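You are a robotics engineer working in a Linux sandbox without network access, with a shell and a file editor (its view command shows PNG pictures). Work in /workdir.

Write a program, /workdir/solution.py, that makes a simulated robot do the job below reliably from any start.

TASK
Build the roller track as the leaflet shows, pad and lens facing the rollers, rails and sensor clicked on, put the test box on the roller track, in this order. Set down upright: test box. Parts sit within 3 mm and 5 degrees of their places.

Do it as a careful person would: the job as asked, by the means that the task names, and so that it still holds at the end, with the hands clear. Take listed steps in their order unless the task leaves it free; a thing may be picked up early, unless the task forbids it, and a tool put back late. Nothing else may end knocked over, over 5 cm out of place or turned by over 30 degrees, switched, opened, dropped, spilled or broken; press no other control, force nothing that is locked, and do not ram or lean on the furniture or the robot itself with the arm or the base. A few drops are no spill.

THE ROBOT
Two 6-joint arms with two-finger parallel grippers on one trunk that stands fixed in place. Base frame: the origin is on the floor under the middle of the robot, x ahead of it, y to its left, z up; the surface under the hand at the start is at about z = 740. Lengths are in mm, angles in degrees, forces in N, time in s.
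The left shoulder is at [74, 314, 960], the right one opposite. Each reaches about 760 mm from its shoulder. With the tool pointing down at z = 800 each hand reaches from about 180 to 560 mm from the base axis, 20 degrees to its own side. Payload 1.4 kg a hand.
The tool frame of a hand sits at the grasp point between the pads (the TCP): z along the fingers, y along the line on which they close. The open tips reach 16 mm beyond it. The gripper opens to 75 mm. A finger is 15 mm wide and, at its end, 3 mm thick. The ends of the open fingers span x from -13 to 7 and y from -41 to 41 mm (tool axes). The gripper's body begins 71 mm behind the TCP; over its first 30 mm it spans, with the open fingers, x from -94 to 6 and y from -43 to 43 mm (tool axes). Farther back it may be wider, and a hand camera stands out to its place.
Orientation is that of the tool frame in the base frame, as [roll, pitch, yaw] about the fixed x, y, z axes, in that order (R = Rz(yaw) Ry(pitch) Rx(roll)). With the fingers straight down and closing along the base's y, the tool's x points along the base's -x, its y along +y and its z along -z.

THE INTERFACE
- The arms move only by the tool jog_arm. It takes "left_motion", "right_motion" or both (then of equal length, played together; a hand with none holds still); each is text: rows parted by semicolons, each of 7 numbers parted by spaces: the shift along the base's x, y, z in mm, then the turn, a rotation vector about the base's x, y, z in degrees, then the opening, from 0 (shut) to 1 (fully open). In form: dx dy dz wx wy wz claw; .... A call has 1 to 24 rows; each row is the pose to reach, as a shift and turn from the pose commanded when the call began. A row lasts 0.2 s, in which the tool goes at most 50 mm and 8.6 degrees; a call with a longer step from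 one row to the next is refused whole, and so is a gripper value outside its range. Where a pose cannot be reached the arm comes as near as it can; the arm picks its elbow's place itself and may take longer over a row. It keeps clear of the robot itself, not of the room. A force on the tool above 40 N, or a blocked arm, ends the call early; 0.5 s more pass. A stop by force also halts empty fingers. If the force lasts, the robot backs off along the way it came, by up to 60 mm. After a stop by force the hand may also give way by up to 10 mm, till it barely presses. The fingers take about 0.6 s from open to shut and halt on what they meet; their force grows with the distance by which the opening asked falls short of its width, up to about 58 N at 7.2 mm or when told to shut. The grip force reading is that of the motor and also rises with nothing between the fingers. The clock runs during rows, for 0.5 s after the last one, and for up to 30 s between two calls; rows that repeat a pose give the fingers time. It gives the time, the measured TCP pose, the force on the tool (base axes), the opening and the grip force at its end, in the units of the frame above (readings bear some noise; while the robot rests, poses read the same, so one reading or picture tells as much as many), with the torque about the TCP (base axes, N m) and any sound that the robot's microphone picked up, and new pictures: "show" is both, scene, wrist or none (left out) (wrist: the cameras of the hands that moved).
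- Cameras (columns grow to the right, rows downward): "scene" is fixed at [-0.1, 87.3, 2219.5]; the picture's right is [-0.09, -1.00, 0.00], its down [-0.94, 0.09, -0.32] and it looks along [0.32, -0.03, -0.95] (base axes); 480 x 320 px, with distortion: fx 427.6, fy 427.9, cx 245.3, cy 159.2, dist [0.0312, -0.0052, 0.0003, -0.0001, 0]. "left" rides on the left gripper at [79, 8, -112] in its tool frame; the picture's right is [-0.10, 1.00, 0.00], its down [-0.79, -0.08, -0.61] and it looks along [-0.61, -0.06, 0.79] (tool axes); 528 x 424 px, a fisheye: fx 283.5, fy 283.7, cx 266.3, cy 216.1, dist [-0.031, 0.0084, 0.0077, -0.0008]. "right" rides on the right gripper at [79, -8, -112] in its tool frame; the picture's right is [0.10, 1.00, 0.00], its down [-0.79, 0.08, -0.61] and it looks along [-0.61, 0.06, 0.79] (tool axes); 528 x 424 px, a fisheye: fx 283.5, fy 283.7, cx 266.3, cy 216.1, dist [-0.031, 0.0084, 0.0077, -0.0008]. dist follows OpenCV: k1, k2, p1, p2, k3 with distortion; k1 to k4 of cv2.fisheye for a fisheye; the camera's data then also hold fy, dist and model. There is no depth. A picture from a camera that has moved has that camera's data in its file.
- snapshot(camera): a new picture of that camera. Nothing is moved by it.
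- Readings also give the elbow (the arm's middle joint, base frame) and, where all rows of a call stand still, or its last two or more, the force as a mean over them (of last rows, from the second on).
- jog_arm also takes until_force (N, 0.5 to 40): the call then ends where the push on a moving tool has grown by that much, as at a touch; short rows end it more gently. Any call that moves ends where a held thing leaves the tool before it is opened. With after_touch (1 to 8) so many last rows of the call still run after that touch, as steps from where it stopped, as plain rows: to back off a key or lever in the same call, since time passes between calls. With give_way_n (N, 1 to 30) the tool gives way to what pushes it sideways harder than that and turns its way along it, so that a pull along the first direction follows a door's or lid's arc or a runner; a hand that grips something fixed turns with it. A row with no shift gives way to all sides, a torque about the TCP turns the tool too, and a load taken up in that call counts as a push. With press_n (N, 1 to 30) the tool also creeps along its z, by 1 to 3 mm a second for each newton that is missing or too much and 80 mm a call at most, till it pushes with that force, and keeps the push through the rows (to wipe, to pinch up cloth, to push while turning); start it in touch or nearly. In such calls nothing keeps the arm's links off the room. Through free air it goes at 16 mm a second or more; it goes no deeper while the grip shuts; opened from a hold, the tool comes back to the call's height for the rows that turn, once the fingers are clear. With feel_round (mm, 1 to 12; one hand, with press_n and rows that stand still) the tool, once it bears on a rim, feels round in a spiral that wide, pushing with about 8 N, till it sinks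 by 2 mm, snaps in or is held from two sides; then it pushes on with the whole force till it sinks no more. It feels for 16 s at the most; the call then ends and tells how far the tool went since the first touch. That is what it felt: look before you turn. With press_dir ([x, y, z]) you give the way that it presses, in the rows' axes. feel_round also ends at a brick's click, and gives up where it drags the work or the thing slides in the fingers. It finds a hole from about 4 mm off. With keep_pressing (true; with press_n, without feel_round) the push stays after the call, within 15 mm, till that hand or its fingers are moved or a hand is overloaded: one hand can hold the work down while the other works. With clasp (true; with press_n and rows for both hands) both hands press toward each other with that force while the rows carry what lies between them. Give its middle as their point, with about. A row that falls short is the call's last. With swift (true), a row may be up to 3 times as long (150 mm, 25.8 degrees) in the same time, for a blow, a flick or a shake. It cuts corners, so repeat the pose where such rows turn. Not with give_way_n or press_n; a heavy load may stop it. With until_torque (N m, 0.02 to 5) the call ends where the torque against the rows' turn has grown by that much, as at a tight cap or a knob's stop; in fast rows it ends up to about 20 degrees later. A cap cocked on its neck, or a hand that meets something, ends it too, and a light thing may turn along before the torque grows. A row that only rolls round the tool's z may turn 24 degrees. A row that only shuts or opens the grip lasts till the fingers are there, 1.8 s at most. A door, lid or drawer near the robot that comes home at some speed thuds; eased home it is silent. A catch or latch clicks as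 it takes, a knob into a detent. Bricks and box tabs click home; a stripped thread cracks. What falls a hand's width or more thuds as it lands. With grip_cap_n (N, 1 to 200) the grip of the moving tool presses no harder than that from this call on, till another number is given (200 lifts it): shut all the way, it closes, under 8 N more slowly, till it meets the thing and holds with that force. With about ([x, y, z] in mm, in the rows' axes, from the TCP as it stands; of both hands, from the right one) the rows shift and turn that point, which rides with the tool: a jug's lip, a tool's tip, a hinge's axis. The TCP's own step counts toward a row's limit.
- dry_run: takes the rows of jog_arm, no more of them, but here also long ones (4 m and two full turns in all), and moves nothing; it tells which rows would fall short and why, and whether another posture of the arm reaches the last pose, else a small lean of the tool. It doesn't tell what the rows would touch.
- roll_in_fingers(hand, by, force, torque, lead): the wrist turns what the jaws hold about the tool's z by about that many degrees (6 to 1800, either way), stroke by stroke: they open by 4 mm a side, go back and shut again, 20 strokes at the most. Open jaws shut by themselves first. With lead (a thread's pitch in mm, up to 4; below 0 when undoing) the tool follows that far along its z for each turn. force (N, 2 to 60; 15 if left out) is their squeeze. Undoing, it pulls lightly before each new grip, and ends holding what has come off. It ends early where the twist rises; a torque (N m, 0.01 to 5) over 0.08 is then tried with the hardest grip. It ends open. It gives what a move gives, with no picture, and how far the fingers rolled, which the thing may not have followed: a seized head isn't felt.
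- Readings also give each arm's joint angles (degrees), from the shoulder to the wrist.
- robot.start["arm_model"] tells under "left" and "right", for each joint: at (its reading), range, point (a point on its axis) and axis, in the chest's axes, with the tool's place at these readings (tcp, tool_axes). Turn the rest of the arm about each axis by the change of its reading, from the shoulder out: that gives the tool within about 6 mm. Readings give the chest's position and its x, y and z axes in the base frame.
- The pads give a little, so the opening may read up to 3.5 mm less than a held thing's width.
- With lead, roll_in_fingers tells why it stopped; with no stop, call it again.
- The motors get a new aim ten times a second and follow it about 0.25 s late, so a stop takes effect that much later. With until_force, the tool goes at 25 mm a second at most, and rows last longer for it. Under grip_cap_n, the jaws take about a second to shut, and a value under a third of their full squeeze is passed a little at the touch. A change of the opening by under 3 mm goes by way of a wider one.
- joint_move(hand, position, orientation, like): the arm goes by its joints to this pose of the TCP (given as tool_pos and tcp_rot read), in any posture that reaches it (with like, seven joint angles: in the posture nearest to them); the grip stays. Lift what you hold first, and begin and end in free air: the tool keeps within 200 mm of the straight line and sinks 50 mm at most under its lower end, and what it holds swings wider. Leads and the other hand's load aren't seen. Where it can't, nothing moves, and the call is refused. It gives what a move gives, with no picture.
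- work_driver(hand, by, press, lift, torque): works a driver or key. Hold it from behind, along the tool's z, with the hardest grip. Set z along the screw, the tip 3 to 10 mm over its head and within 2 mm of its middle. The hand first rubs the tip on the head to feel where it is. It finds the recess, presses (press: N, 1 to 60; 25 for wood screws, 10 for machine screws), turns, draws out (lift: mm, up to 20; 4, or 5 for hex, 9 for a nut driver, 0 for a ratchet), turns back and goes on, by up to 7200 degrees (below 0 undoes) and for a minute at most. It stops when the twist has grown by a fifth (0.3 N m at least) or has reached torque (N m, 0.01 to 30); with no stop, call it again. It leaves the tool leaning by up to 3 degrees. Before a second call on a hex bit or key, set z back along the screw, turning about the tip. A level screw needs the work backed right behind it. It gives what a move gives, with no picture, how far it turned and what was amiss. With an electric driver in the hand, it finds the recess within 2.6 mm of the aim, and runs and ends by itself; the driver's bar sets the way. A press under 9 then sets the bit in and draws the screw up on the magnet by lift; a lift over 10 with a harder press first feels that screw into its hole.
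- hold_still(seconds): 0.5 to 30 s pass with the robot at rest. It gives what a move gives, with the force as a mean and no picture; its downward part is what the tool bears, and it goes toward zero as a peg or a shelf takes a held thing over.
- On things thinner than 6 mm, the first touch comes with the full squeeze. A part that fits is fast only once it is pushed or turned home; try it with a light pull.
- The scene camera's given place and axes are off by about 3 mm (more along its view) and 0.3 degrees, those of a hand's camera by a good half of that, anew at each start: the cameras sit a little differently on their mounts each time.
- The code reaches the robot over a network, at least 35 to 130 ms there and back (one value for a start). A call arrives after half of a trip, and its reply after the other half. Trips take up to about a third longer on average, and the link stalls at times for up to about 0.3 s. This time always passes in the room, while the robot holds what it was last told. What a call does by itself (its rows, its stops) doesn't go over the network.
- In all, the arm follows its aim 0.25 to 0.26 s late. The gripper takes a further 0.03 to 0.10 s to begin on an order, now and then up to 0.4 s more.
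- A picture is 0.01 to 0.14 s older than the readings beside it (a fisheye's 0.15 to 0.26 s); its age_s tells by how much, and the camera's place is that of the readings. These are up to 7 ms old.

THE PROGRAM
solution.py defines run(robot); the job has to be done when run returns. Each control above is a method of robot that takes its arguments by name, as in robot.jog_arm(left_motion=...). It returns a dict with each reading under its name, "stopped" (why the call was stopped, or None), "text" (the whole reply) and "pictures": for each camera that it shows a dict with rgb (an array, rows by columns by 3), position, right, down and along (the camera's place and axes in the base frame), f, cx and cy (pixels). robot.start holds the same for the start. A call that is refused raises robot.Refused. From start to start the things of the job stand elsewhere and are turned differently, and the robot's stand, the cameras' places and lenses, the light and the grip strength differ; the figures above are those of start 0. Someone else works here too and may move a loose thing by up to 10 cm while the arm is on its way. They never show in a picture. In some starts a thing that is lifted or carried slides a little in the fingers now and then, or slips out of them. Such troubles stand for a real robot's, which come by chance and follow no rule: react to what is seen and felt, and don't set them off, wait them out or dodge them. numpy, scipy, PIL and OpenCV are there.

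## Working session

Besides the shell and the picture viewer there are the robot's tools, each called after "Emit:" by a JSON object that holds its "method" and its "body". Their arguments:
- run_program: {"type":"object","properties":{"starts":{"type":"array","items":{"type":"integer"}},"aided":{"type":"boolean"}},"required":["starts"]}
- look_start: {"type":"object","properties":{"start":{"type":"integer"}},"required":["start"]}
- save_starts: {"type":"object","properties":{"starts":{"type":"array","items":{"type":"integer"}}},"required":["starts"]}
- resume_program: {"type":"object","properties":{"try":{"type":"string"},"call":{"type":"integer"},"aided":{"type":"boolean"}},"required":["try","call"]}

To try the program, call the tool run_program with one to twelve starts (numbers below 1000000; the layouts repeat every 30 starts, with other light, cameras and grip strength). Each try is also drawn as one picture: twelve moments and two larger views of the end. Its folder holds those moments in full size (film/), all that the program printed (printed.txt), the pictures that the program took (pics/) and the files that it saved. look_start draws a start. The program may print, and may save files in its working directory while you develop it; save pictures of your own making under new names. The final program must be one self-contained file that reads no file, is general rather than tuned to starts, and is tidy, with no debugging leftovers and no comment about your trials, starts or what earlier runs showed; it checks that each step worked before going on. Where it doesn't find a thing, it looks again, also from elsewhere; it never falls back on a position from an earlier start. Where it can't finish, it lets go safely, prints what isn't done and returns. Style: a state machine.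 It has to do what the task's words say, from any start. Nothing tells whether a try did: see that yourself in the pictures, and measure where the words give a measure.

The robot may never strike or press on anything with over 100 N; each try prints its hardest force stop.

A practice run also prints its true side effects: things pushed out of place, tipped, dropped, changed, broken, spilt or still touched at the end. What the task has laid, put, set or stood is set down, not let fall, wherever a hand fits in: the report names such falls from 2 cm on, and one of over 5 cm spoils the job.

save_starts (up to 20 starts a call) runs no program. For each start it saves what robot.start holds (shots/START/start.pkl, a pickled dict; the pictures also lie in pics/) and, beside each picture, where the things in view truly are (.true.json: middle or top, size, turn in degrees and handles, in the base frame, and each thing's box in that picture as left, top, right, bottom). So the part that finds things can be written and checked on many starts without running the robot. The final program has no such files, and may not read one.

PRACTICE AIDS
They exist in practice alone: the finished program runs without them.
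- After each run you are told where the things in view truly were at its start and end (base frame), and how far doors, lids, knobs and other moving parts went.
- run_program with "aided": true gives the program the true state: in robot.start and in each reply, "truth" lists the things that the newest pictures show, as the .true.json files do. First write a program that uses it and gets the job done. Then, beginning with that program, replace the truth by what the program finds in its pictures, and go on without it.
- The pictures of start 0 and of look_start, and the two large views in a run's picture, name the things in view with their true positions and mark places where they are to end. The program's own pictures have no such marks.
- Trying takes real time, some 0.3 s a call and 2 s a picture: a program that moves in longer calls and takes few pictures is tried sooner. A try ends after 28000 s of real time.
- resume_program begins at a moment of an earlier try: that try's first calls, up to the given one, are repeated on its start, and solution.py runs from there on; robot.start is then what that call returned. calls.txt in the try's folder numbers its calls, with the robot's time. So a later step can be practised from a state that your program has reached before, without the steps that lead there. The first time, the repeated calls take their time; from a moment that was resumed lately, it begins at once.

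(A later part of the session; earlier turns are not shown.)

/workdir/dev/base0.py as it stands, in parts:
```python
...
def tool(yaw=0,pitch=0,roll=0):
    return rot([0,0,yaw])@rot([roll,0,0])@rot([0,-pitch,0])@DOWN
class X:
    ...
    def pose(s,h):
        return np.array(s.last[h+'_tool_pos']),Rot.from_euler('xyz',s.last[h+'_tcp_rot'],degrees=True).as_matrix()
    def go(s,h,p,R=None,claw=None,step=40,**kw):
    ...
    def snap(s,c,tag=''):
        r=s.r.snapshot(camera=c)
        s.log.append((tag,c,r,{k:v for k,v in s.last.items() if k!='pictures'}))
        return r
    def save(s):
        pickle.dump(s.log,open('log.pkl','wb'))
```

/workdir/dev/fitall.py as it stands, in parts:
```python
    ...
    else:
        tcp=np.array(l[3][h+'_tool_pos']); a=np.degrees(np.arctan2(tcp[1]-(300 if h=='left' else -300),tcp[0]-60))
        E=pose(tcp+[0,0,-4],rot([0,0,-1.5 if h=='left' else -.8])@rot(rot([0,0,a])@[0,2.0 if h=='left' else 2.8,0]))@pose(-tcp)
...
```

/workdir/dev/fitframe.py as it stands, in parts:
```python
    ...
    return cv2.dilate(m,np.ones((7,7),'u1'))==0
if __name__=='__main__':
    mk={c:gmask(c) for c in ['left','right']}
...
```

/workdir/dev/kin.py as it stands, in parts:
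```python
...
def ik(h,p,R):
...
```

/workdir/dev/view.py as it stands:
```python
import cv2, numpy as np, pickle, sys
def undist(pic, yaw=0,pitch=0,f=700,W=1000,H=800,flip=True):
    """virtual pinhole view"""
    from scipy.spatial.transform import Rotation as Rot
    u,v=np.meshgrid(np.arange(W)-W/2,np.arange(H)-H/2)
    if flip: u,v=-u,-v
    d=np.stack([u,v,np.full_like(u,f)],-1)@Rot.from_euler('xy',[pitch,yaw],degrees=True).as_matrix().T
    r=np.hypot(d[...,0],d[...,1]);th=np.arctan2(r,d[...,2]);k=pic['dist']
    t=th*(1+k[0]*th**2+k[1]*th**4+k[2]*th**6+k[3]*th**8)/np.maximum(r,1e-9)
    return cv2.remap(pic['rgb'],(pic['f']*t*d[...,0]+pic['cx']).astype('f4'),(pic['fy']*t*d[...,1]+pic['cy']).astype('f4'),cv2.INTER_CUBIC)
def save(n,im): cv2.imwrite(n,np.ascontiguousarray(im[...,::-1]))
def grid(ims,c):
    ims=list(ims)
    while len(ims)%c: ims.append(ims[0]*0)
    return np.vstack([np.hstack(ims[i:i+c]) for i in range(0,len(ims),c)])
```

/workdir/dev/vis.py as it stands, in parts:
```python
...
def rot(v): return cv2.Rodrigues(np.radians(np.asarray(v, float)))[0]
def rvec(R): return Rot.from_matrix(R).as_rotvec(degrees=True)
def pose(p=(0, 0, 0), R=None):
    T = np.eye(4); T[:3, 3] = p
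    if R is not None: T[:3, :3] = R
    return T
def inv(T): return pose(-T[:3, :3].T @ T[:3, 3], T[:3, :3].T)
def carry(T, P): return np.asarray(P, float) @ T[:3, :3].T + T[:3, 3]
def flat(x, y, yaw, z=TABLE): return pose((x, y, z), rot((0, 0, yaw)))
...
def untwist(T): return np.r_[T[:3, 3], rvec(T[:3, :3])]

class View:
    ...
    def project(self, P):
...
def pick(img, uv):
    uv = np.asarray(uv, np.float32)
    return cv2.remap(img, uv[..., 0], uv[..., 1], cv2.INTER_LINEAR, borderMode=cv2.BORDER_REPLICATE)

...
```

View /tmp/a.png

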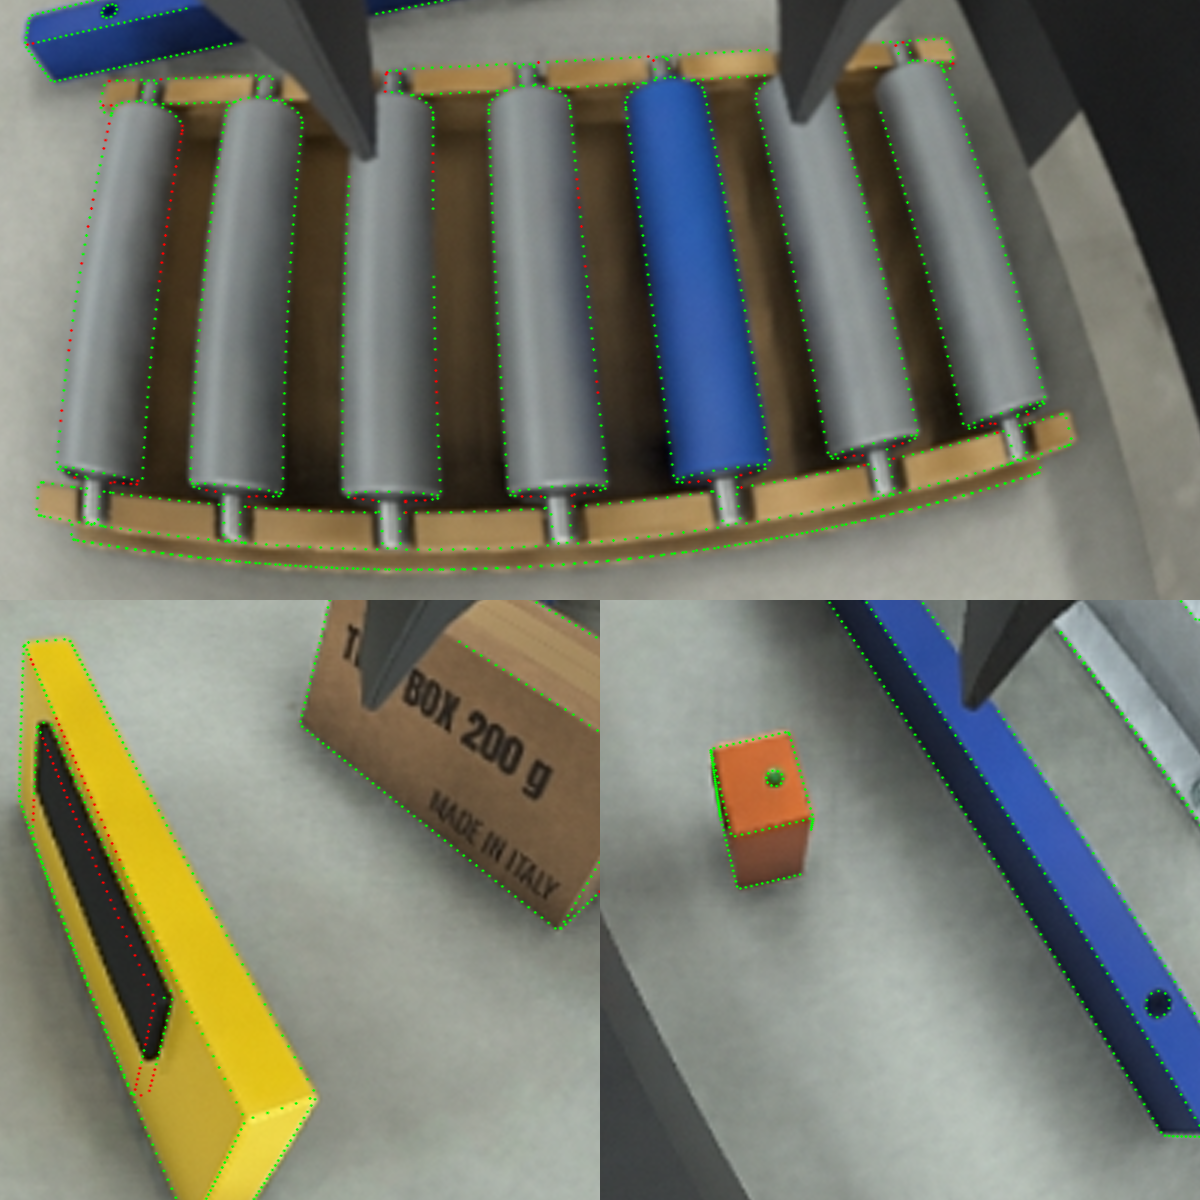

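```bash
cd /workdir/dev
cat > e3.py <<'EOF'
def run(robot):
    x=X(robot)
    x.go('right',[380,-250,960],tool(45,20)); x.go('right',[380,-130,1000],tool(90,55))
    for yaw,claw in [(0,1),(0,.36),(-45,.36),(-90,.36),(-90,1),(-90,0)]:
        x.go('left',[380 if yaw else 360,40,930],tool(yaw),claw); x.go('left',[380 if yaw else 360,40,930],tool(yaw),claw)
        robot.hold_still(seconds=.5)
        x.snap('right','g')
    x.go('right',[300,-330,960],tool(30,10))
    x.go('left',[350,450,960],tool(0),1)
    for c in [1,.75,.5,.25,0]:
        x.go('left',[400,450,900],tool(0),c);x.go('right',[400,-520,950],tool(0),c); robot.hold_still(seconds=.5)
        x.snap('left','own');x.snap('right','own')
    x.save()
    print('\n'*3000)
EOF
cat kin.py base0.py e3.py > ../solution.py
```

```text
(no output)
```

Emit:
{"method": "run_program", "body": {"starts": [24]}}

```text
start 24: the program ran to its end; ended at 51 s after 53 calls; force stops 0; side effects: none; picture: runs/005_start24/film.png
truly, at the start (base frame, mm): track roller middle [205.0, 213.0, 766.0], turned 178.0 degrees; track roller middle [247.0, 212.0, 766.0], turned 178.0 degrees; track roller middle [331.0, 209.0, 766.0], turned 178.0 degrees; track roller middle [373.0, 208.0, 766.0], turned 178.0 degrees; track roller middle [415.0, 207.0, 766.0], turned 178.0 degrees; brake roller middle [289.0, 210.0, 766.0], turned 178.0 degrees; track roller middle [457.0, 205.0, 766.0], turned 178.0 degrees; end stop middle [476.0, -414.0, 771.0], turned 168.0 degrees; guide rail middle [378.0, 82.0, 753.0], turned -171.0 degrees; guide rail middle [266.0, -192.0, 753.0], turned -91.0 degrees; photo sensor middle [205.0, -204.0, 765.0], turned -105.0 degrees; test box middle [321.0, -419.0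, 775.0], turned 92.0 degrees; roller track top [405.0, -91.0, 796.0], turned -90.0 degrees; roller cradle middle [330.0, 209.0, 754.0], turned -92.0 degrees; leaflet middle [696.0, -161.0, 873.0], turned -86.0 degrees
truly, at the end (base frame, mm): track roller middle [205.0, 213.0, 766.0], turned 178.0 degrees; track roller middle [247.0, 212.0, 766.0], turned 178.0 degrees; track roller middle [331.0, 209.0, 766.0], turned 178.0 degrees; track roller middle [373.0, 208.0, 766.0], turned 178.0 degrees; track roller middle [415.0, 207.0, 766.0], turned 178.0 degrees; brake roller middle [289.0, 210.0, 766.0], turned 178.0 degrees; track roller middle [457.0, 205.0, 766.0], turned 178.0 degrees; end stop middle [476.0, -414.0, 771.0], turned 168.0 degrees; guide rail middle [378.0, 82.0, 753.0], turned -171.0 degrees; guide rail middle [266.0, -192.0, 753.0], turned -91.0 degrees; photo sensor middle [205.0, -204.0, 765.0], turned -105.0 degrees; test box middle [321.0, -419.0, 775.0], turned 92.0 degrees; roller track top [405.0, -91.0, 796.0], turned -90.0 degrees; roller cradle middle [330.0, 209.0, 754.0], turned -92.0 degrees
```

```bash
cd /workdir/dev; ls ../runs; python3 -c "
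from view import *
import glob
L=pickle.load(open(sorted(glob.glob('../runs/*/log.pkl'))[-1],'rb'))
ims=[undist(l[2]['pictures']['right'],0,2,f=420,W=520,H=480) for l in L[:6]]
ims=[l[2]['pictures']['right']['rgb'][::-1,::-1] for l in L[:6]]+[L[i][2]['pictures']['left']['rgb'][::-1,::-1] for i in (10,12,14)]
save('/tmp/a.png',grid(ims,3))
"
```

```text
003_start24
004_start24
005_start24
```

View /tmp/a.png

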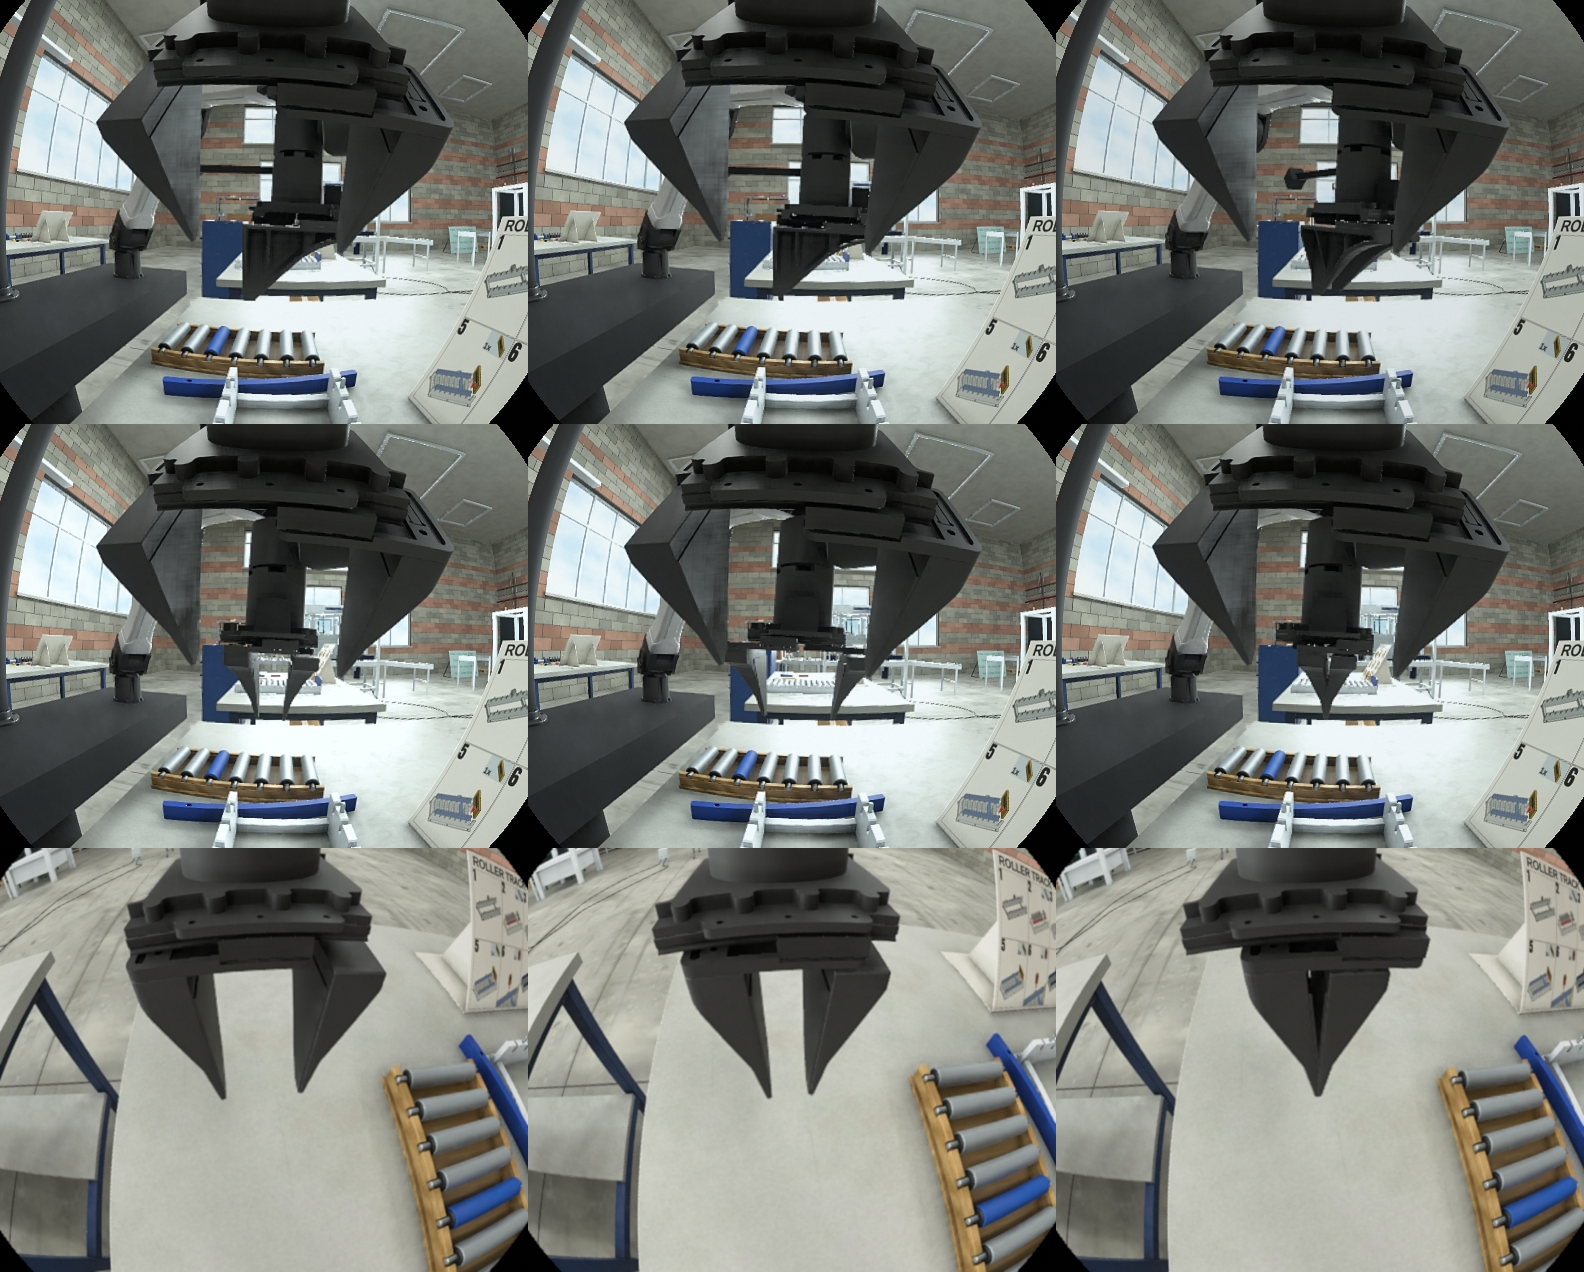

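```bash
cd /workdir/dev; cat > t2.py <<'EOF'
from vis import *
from view import *
L=pickle.load(open('../runs/005_start24/log.pkl','rb'))
def tp(r,h): return pose(r[h+'_tool_pos'],Rot.from_euler('xyz',r[h+'_tcp_rot'],degrees=True).as_matrix())
def rect(i,ax,off,s=3):
    l=L[i];v=View(l[2]['pictures']['right']);T=tp(l[3],'left')
    z,a=np.meshgrid(np.arange(-190,40,1/s),np.arange(-120,110,1/s),indexing='ij')
    P=np.stack([a,0*a+off,z] if ax==0 else [0*a+off,a,z],-1)
    im=pick(v.rgb,v.project(carry(inv(v.T)@T,P)))
    im=(255*(im/255)**.5).astype('u1')
    for k in range(-180,111,20):
        cv2.line(im,(int((120+k)*s),0),(int((120+k)*s),700),(255,0,0),1);cv2.putText(im,str(k),(int((120+k)*s)+2,680),0,.4,(255,0,0))
        cv2.line(im,(0,int((190+k)*s)),(700,int((190+k)*s)),(255,0,0));cv2.putText(im,str(k),(2,int((190+k)*s)-2),0,.4,(255,0,0))
    return im
save('/tmp/a.png',np.hstack([rect(1,0,-20),rect(3,1,-10)]))
EOF
python3 t2.py
```

```text
(no output)
```

View /tmp/a.png

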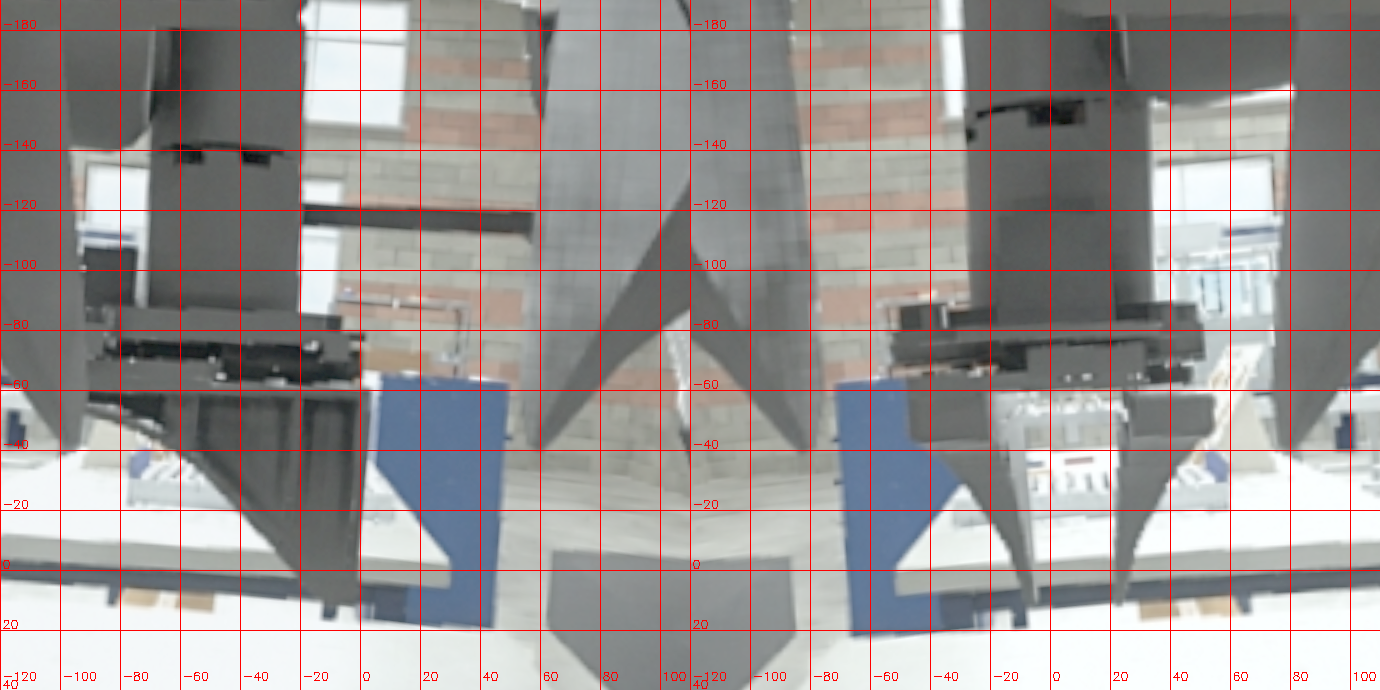

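```bash
cd /workdir/dev; cat > t3.py <<'EOF'
from vis import *
import pickle, kin
np.set_printoptions(precision=2,suppress=True,linewidth=200)
L=pickle.load(open('../runs/004_start24/log.pkl','rb'))
O,C=pickle.load(open('all.pkl','rb'))
def tp(r,h): return pose(r[h+'_tool_pos'],Rot.from_euler('xyz',r[h+'_tcp_rot'],degrees=True).as_matrix())
mt={'left':[],'right':[]}
for l in L[:42]:
    h=l[1]; mt[h].append(inv(tp(l[3],h))@View(l[2]['pictures'][h]).T)
for s in range(30):
    r=pickle.load(open(f'../shots/{s}/start.pkl','rb'))
    for h in mt: mt[h].append(inv(tp(r,h))@View(r['pictures'][h]).T)
for h in mt:
    m=np.mean(mt[h],0);print(h,m[:3,3],rvec(m[:3,:3]),np.std(mt[h],0)[:3,3]);mt[h]=pose(m[:3,3],rot(rvec(m[:3,:3])))
pq=None
for i,c in C:
    l=L[i];h=l[1];q=np.delete(l[3][h+'_joint angles'],2)
    T=pose((0,0,1.6))@inv(c)@inv(mt[h]);Tr=tp(l[3],h)
    qt=kin.ik(h,T[:3,3],T[:3,:3]);qr=kin.ik(h,Tr[:3,3],Tr[:3,:3])
    print(i,h[0],q.round(),qt-qr,untwist(inv(Tr)@T).round(1), '' if pq is None else ''.join('+' if x>0 else '-' for x in q-pq));pq=q
EOF
python3 t3.py
```

```text
left [  78.97    7.96 -112.07] [-28.46 -31.37  91.74] [0.93 1.03 0.29]
right [  78.97   -7.65 -111.24] [-30.58 -27.71  81.06] [0.45 0.31 0.36]
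0 r [30. 39. 68. 73. 90. 30.] [-1.18  3.33 -4.96  4.22 -0.55 -0.09] [-4.7 -5.1  0.6  0.8  2.5  1.1] 
1 r [ 42.   8. 112.  41. 106.  40.] [-1.55  1.97 -1.55  2.09 -0.86 -0.64] [-0.1 -7.2  5.8  1.5  2.4  0.1] +-+-++
2 r [ 26.  17. 114.  31.  99.  24.] [-1.07  2.36 -2.72  2.71 -0.99 -0.44] [-1.2 -3.3  4.1  0.4  2.5  0.2] -++---
3 r [ 44.  19. 112.  22. 101.  21.] [-1.51  1.64 -1.9   2.77 -1.15 -0.54] [ 2.2 -8.4  4.3  0.5  2.7  0.3] ++--+-
4 r [ 24.  21. 100.  50.  84. -35.] [-0.51  1.65 -1.98  3.19 -0.4   0.15] [ 5.2  1.3  0.3 -1.9  2.1  1. ] -+-+--
5 r [ 14.  19. 110.  42.  72. -65.] [-0.54  1.9  -2.13  3.4  -0.71  0.07] [ 3.6  4.   1.3 -2.8  0.6  1.6] --+---
6 r [ 32.  31.  85.  60. 100.  71.] [-1.39  2.69 -3.72  3.54 -0.56 -0.52] [-7.5 -2.1  3.3  2.4  1.4  0.4] ++-+++
7 r [14. 29. 93. 58. 90. 73.] [-1.09  3.25 -4.47  4.1  -0.34  0.06] [-6.9  1.3  1.3  2.7  1.2  1.1] --+--+
8 r [ 35. -21. 148.  14.  94.   4.] [-1.84  2.53 -0.82  1.07 -1.37 -0.63] [ 7.1 -5.5  5.2 -0.   2.9  0.7] +-+-+-
9 r [21. 40. 81. 40. 97. 19.] [-0.62  2.84 -4.44  4.53 -0.73  0.32] [ 0.8 -2.7  3.5  0.4  3.   0.6] -+-+++
10 r [ 27.  20. 126. -12. 110.  19.] [-0.97  1.95 -1.94  2.37 -0.91 -0.07] [ 5.7 -4.4  7.7  0.6  2.4 -0.2] +-+-++
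11 r [ 18.  37.  83.  44.  76. -40.] [-0.41  2.64 -3.87  4.61 -0.5   0.4 ] [ 4.8  1.2  2.3 -2.4  2.2  1.6] -+-+--
12 r [ 15.  27. 104.  25.  92.   4.] [-0.33  2.33 -3.16  3.8  -0.62  0.44] [ 3.  -0.4  3.6 -0.3  3.   0.7] --+-++
13 r [ 19.  26. 104.  50.  90.   9.] [-0.71  2.42 -3.13  3.26 -0.33  0.42] [-1.2 -2.6  0.2  0.1  2.6  1.1] +--+-+
14 r [ 24.  -5. 142.  14.  97.  13.] [-1.19  2.68 -1.91  1.96 -0.95 -0.14] [ 2.7 -3.4  4.9  0.2  2.8  0.6] +-+-++
15 r [ 17.   6. 126.  38.  72. -61.] [-0.64  1.93 -2.01  3.22 -0.41  0.02] [ 4.   2.9  0.  -2.6  1.   1.6] -+-+--
16 r [ 24.   7. 124.  48.  90.  24.] [-1.22  2.29 -2.12  2.06 -0.38 -0.15] [-2.7 -3.3  0.4  0.5  2.2  1.1] ++-+++
17 r [ 37.   4. 128.  48.  90. -42.] [-1.48  1.63 -1.27  2.36 -0.35 -0.45] [ 7.2 -0.1  0.4 -2.1  1.7  1. ] +-+-+-
18 r [ 22. -18. 147.  35.  78. -37.] [-1.02  2.76 -1.01  1.2  -0.48 -0.09] [ 5.4  0.6  2.9 -1.8  2.   1.5] --+--+
19 r [ 24.  10. 129.  49.  87.  23.] [-0.99  2.34 -2.27  1.95 -0.14 -0.08] [-3.7 -1.8 -1.   0.5  1.9  1. ] ++-+++
20 r [ 42.  -1. 137.  44.  90. -17.] [-1.88  2.07 -1.27  1.98 -0.36 -0.79] [ 5.7 -3.9  0.7 -1.2  2.5  1.1] +-+-+-
21 r [ 42.  -1. 138.  44.  90. -17.] [-1.88  2.01 -1.3   1.92 -0.28 -0.79] [ 5.2 -4.3  0.4 -1.1  2.4  1.1] +-++-+
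22 r [ 42.  -1. 138.  44.  90. -18.] [-1.78  2.03 -1.27  1.87 -0.19 -0.67] [ 5.3 -4.1  0.6 -1.1  2.4  1.1] --+---
23 r [-20.  13. 107.  59.  90. -20.] [ 0.75  2.17 -2.27  2.41 -1.2   1.68] [-2.7  8.   0.6 -1.9  1.8  0.9] -+-++-
24 r [-23.   4. 117.  51.  95.  36.] [ 0.72  2.38 -1.87  1.91 -1.03  1.84] [4.5 6.4 2.  0.5 2.5 0.9] --+-++
25 r [-25.   4. 117.  58.  80. -84.] [ 0.87  1.19 -0.75  1.81 -1.14  2.03] [-6.6  6.9  3.5 -2.5 -0.9  1.6] --++--
26 r [-14.  37.  80.  52.  87. -14.] [ 0.21  2.   -3.02  3.38 -0.72  1.73] [ 1.   5.3  1.  -1.3  2.1  1.7] ++--++
27 r [-19.  35.  85.  57.  71. -78.] [ 0.48  1.33 -1.88  2.93 -0.69  1.63] [-4.   6.9  2.5 -2.5 -0.2  1.9] --++--
28 r [-11.  31.  90.  46. 105.  47.] [-0.16  2.46 -3.7   3.87 -0.93  1.23] [1.9 1.9 1.5 1.3 2.4 0.7] +-+-++
29 r [ -9.  41.  75.  65. 115.  92.] [-0.32  3.27 -5.4   4.76 -0.78  0.99] [0.4 2.3 1.  2.6 0.7 0.2] ++-+++
30 r [-10.  48.  62.  82. 112. 118.] [-0.15  3.43 -5.98  4.74 -0.51  0.87] [ 0.9  2.1 -0.7  2.1 -0.5  0.2] -+-+-+
31 l [ 18.  13. 107.  59.  90.  18.] [ 0.05  0.88 -1.7   2.21 -0.32 -1.49] [ 1.2  0.3 -3.7 -0.1  1.4  1.5] +-+---
32 l [ 27.  10. 118.  51.  90. -62.] [-0.47  1.12 -1.77  2.36 -0.44 -1.85] [ 1.4  0.8 -2.   1.7  0.4  1.4] +-+-+-
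33 l [  8.  -8. 139.  33.  71. -49.] [ 0.04  0.6  -0.89  1.7  -0.47 -1.8 ] [ 0.  -1.7 -0.9  1.3  0.5  1.4] --+--+
34 l [ 22.   6. 130.  43.  90.  22.] [-0.46  1.   -1.63  2.16 -0.6  -2.09] [ 0.1  1.7 -3.1  0.   1.6  1.6] ++-+++
35 l [ 18.  14. 120.  27.  96.  17.] [ 0.17  0.65 -1.37  2.47 -0.25 -1.68] [ 2.7  0.6 -2.1 -0.2  1.7  2. ] -+--+-
36 l [  0.  20. 112.  48.  70. -89.] [ 0.01  0.17 -1.22  1.94 -0.6  -1.37] [-3.1  0.1 -3.2  0.8 -0.6  1.1] -+-+--
37 l [ 14.  22. 110.  48.  90. -76.] [-0.15  0.96 -2.22  2.73 -0.68 -1.76] [-1.2  1.4 -3.1  1.6 -0.3  1.6] ++-+++
38 l [44. 27. 89. 45. 89. -1.] [-0.99  0.84 -1.24  2.37 -0.89 -2.86] [ 4.7  6.8 -0.5  0.7  1.9  1.9] ++---+
39 l [ 35.  28.  88.  48.  70. -52.] [-0.99  1.36 -2.11  3.1  -0.77 -2.9 ] [ 5.9  2.5 -1.8  1.8  0.7  1.2] -+-+--
40 l [ 36.  25. 100.  34.  76. -32.] [-1.27  0.86 -1.37  2.68 -0.92 -2.85] [ 7.1  5.1 -2.1  1.4  1.2  1.1] +-+-++
41 l [47. 26. 90. 46. 99. 25.] [-1.05  0.9  -1.33  2.42 -0.85 -2.86] [ 1.9  8.7  0.6 -0.4  2.2  2.2] ++-+++
```

```bash
cd /workdir/dev; grep -ho '{"name": "leaflet"[^}]*}' ../shots/*/pics/*.true.json | sort -u | head -5; cat > t4.py <<'EOF'
from vis import *
from view import *
L=pickle.load(open('../runs/003_start24/log.pkl','rb'))
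v=View(L[-1][2]['pictures']['scene'])
ims=[]
for lean in [20,25,30,35]:
    a,b=np.meshgrid(np.arange(-240,240,.8),np.arange(330,-30,-.8))
    P=np.stack([a,-60+b*np.sin(np.radians(lean))-(lean-25)*2,b*np.cos(np.radians(lean))],-1)
    im=pick(v.rgb,v.project(carry(inv(v.T)@flat(696,-161,-86),P)))
    for k in range(-240,331,30):
        cv2.line(im,(int((240+k)/.8),0),(int((240+k)/.8),8),(255,0,0),1);cv2.putText(im,str(k),(int((240+k)/.8)-8,20),0,.3,(255,0,0))
        cv2.line(im,(0,int((330-k)/.8)),(8,int((330-k)/.8)),(255,0,0));cv2.putText(im,str(k),(10,int((330-k)/.8)+3),0,.3,(255,0,0))
    ims.append(im)
save('/tmp/a.png',grid(ims[:2],2))
EOF
python3 t4.py
```

```text
{"name": "leaflet", "centre": [670.0, -28.0, 873.0], "size": [420.0, 193.0, 265.0], "yaw": -102.0, "tilt": 0, "foot_top_z": [740.0, 1005.0], "box": [154, 15, 268, 117]}
{"name": "leaflet", "centre": [670.0, -28.0, 873.0], "size": [420.0, 193.0, 265.0], "yaw": -102.0, "tilt": 0, "foot_top_z": [740.0, 1005.0], "box": [62, 255, 312, 430]}
{"name": "leaflet", "centre": [670.0, -28.0, 873.0], "size": [420.0, 193.0, 265.0], "yaw": -102.0, "tilt": 0, "foot_top_z": [740.0, 1005.0], "box": [91, 241, 356, 431]}
{"name": "leaflet", "centre": [696.0, -161.0, 873.0], "size": [420.0, 193.0, 265.0], "yaw": -86.0, "tilt": 0, "foot_top_z": [740.0, 1005.0], "box": [322, 14, 492, 211]}
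{"name": "leaflet", "centre": [696.0, -161.0, 873.0], "size": [420.0, 193.0, 265.0], "yaw": -86.0, "tilt": 0, "foot_top_z": [740.0, 1005.0], "box": [41, 256, 250, 433]}
```

View /tmp/a.png

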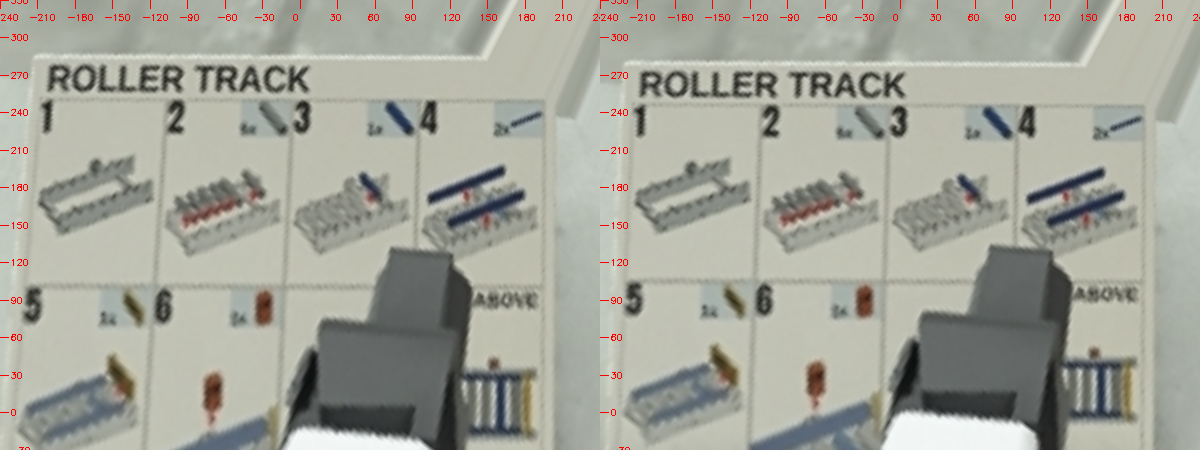

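```bash
cd /workdir/dev; cat > t4.py <<'EOF'
from vis import *
from view import *
L=pickle.load(open('../runs/003_start24/log.pkl','rb'))
v=View(L[-1][2]['pictures']['scene'])
def card(a,b): return np.stack([a,-96+b*np.sin(np.radians(35)),b*np.cos(np.radians(35))+2],-1)
def rect(v,T,a0=-240,a1=240,b0=-20,b1=340,s=.8):
    a,b=np.meshgrid(np.arange(a0,a1,s),np.arange(b1,b0,-s))
    return pick(v.rgb,v.project(carry(inv(v.T)@T,card(a,b))))
im=rect(v,flat(696,-161,-86))
v2=View(pickle.load(open('../shots/6/start.pkl','rb'))['pictures']['scene'])
im2=rect(v2,flat(703,-196,-85))
for m in im,im2:
  for k in range(-240,331,30):
    cv2.line(m,(int((240+k)/.8),0),(int((240+k)/.8),8),(255,0,0),1);cv2.putText(m,str(k),(int((240+k)/.8)-8,20),0,.3,(255,0,0))
    cv2.line(m,(0,int((340-k)/.8)),(8,int((340-k)/.8)),(255,0,0));cv2.putText(m,str(k),(10,int((340-k)/.8)+3),0,.3,(255,0,0))
# template = start 6 leaflet; search every start by correlation
tpl=cv2.GaussianBlur(rect(v2,flat(703,-196,-85),-210,210,0,320,4).astype('f4'),(0,0),.7)
def hp(x): x=x.astype('f4'); return x-cv2.GaussianBlur(x,(0,0),3)
out=[];import json;res={}
for s in range(30):
    v=View(pickle.load(open(f'../shots/{s}/start.pkl','rb'))['pictures']['scene'])
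    fr=[t for t in json.load(open(f'../shots/{s}/pics/000_scene.true.json'))['things'] if t['name']=='roller track'][0]['top']
    best=(-1,)
    for yaw in range(-112,-66,3):
        for d in range(200,440,6):
            T=flat(fr[0]+d,fr[1],yaw)
            m=cv2.matchTemplate(hp(rect(v,T,-410,410,0,320,4)),hp(tpl),cv2.TM_CCOEFF_NORMED)
            if m.max()>best[0]: best=(m.max(),yaw,T@pose((m.argmax()*4-200,0,0)))
    print(s,round(best[0],2),best[1],(best[2][:2,3]-fr[:2]).round(),end=' | ')
    res[s]=(best[2][0,3],best[2][1,3],best[1])
    out.append(rect(v,best[2],100,210,20,100,.55))
pickle.dump(res,open('leaf.pkl','wb'))
g=grid(out,6)
save('/tmp/a.png',np.vstack([np.hstack([im,im2]),g]))
EOF
python3 t4.py
```

```text
0 0.78 -85 [218. -72.] | 1 0.6 -103 [298. -70.] | 2 0.76 -94 [268. 120.] | 3 0.78 -82 [341.  24.] | 4 0.52 -94 [ 336. -116.] | 5 0.71 -103 [325. 125.] | 6 0.77 -85 [ 245. -104.] | 7 0.67 -94 [ 336. -116.] | 8 0.68 -85 [335. -32.] | 9 0.69 -103 [275. -39.] | 10 0.64 -88 [333. -16.] | 11 0.64 -85 [ 294. -120.] | 12 0.57 -85 [312.  96.] | 13 0.61 -91 [357.  36.] | 14 0.66 -85 [343. -56.] | 15 0.68 -88 [232. -52.] | 16 0.63 -97 [326.  48.] | 17 0.64 -106 [ 273. -142.] | 18 0.67 -103 [ 271. -109.] | 19 0.7 -85 [284. -68.] | 20 0.59 -79 [348. -51.] | 21 0.73 -76 [329. -12.] | 22 0.73 -97 [333.  56.] | 23 0.65 -82 [333. -95.] | 24 0.64 -85 [290. -64.] | 25 0.57 -79 [ 299. -106.] | 26 0.74 -85 [335.  36.] | 27 0.76 -79 [332. -31.] | 28 0.56 -100 [326. -35.] | 29 0.76 -91 [ 324. -124.] | 
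```

View /tmp/a.png

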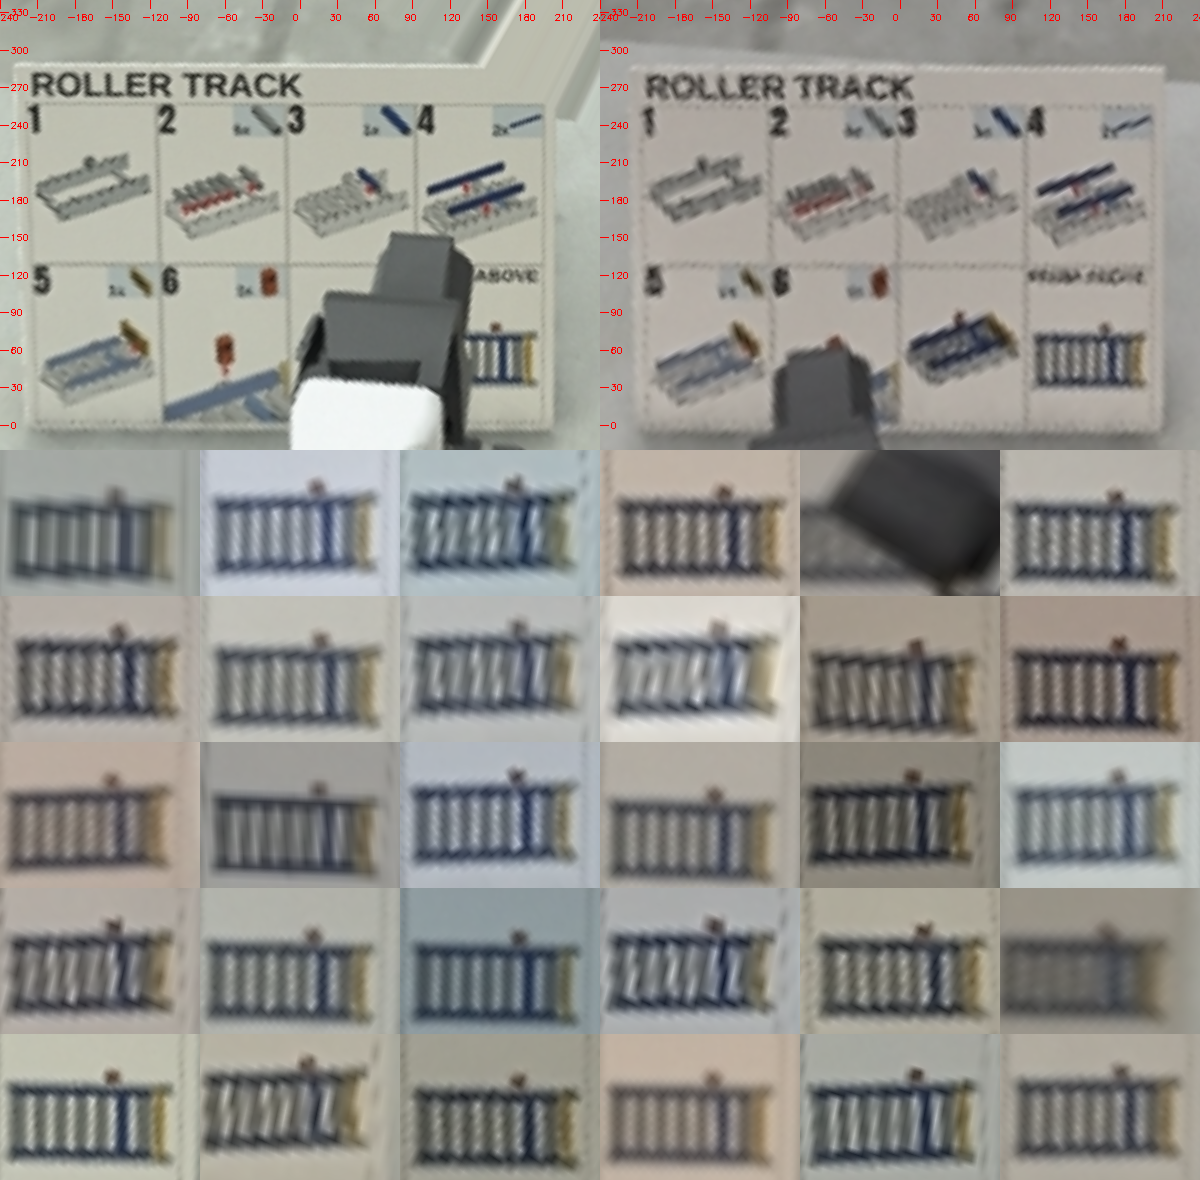

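```bash
cd /workdir/dev
cat > t5.py <<'EOF'
from vis import *
from view import *
np.set_printoptions(precision=1,suppress=True,linewidth=200)
MOUNT={'left':pose((79,7.8,-111.7),rot((-28.46,-31.37,91.74))),'right':pose((79,-7.8,-111.7),rot((-30.58,-27.71,81.06)))}
if __name__=='__main__':
  ims=[]
  for h in MOUNT:
    st=[pickle.load(open(f'../shots/{s}/start.pkl','rb'))['pictures'][h] for s in range(30)]
    v=View(st[0]); med=np.median([p['rgb'] for p in st],0).astype('u1'); s=5
    Mi=inv(MOUNT[h])
    z,a=np.meshgrid(np.arange(-100,30,1/s),np.arange(-80,80,1/s),indexing='ij')
    im=pick(med,v.project(carry(Mi,np.stack([0*a+6,a,z],-1))))
    z,a=np.meshgrid(np.arange(-100,30,1/s),np.arange(-100,20,1/s),indexing='ij')
    im2=pick(med,v.project(carry(Mi,np.stack([a,0*a+(-37.5 if h=='left' else 37.5),z],-1))))
    for m,o in((im,80),(im2,100)):
      m[:]=(255*(m/255)**.6).astype('u1')
      for k in range(-100,81,10):
        cv2.line(m,(int((o+k)*s),0),(int((o+k)*s),700),(255,0,0),1);cv2.putText(m,str(k),(int((o+k)*s)+2,640),0,.4,(255,0,0))
        cv2.line(m,(0,int((100+k)*s)),(900,int((100+k)*s)),(255,0,0));cv2.putText(m,str(k),(2,int((100+k)*s)-2),0,.4,(255,0,0))
    ims.append(np.hstack([im,im2]))
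  save('/tmp/a.png',ims[0])
EOF
python3 t5.py
```

```text
(no output)
```

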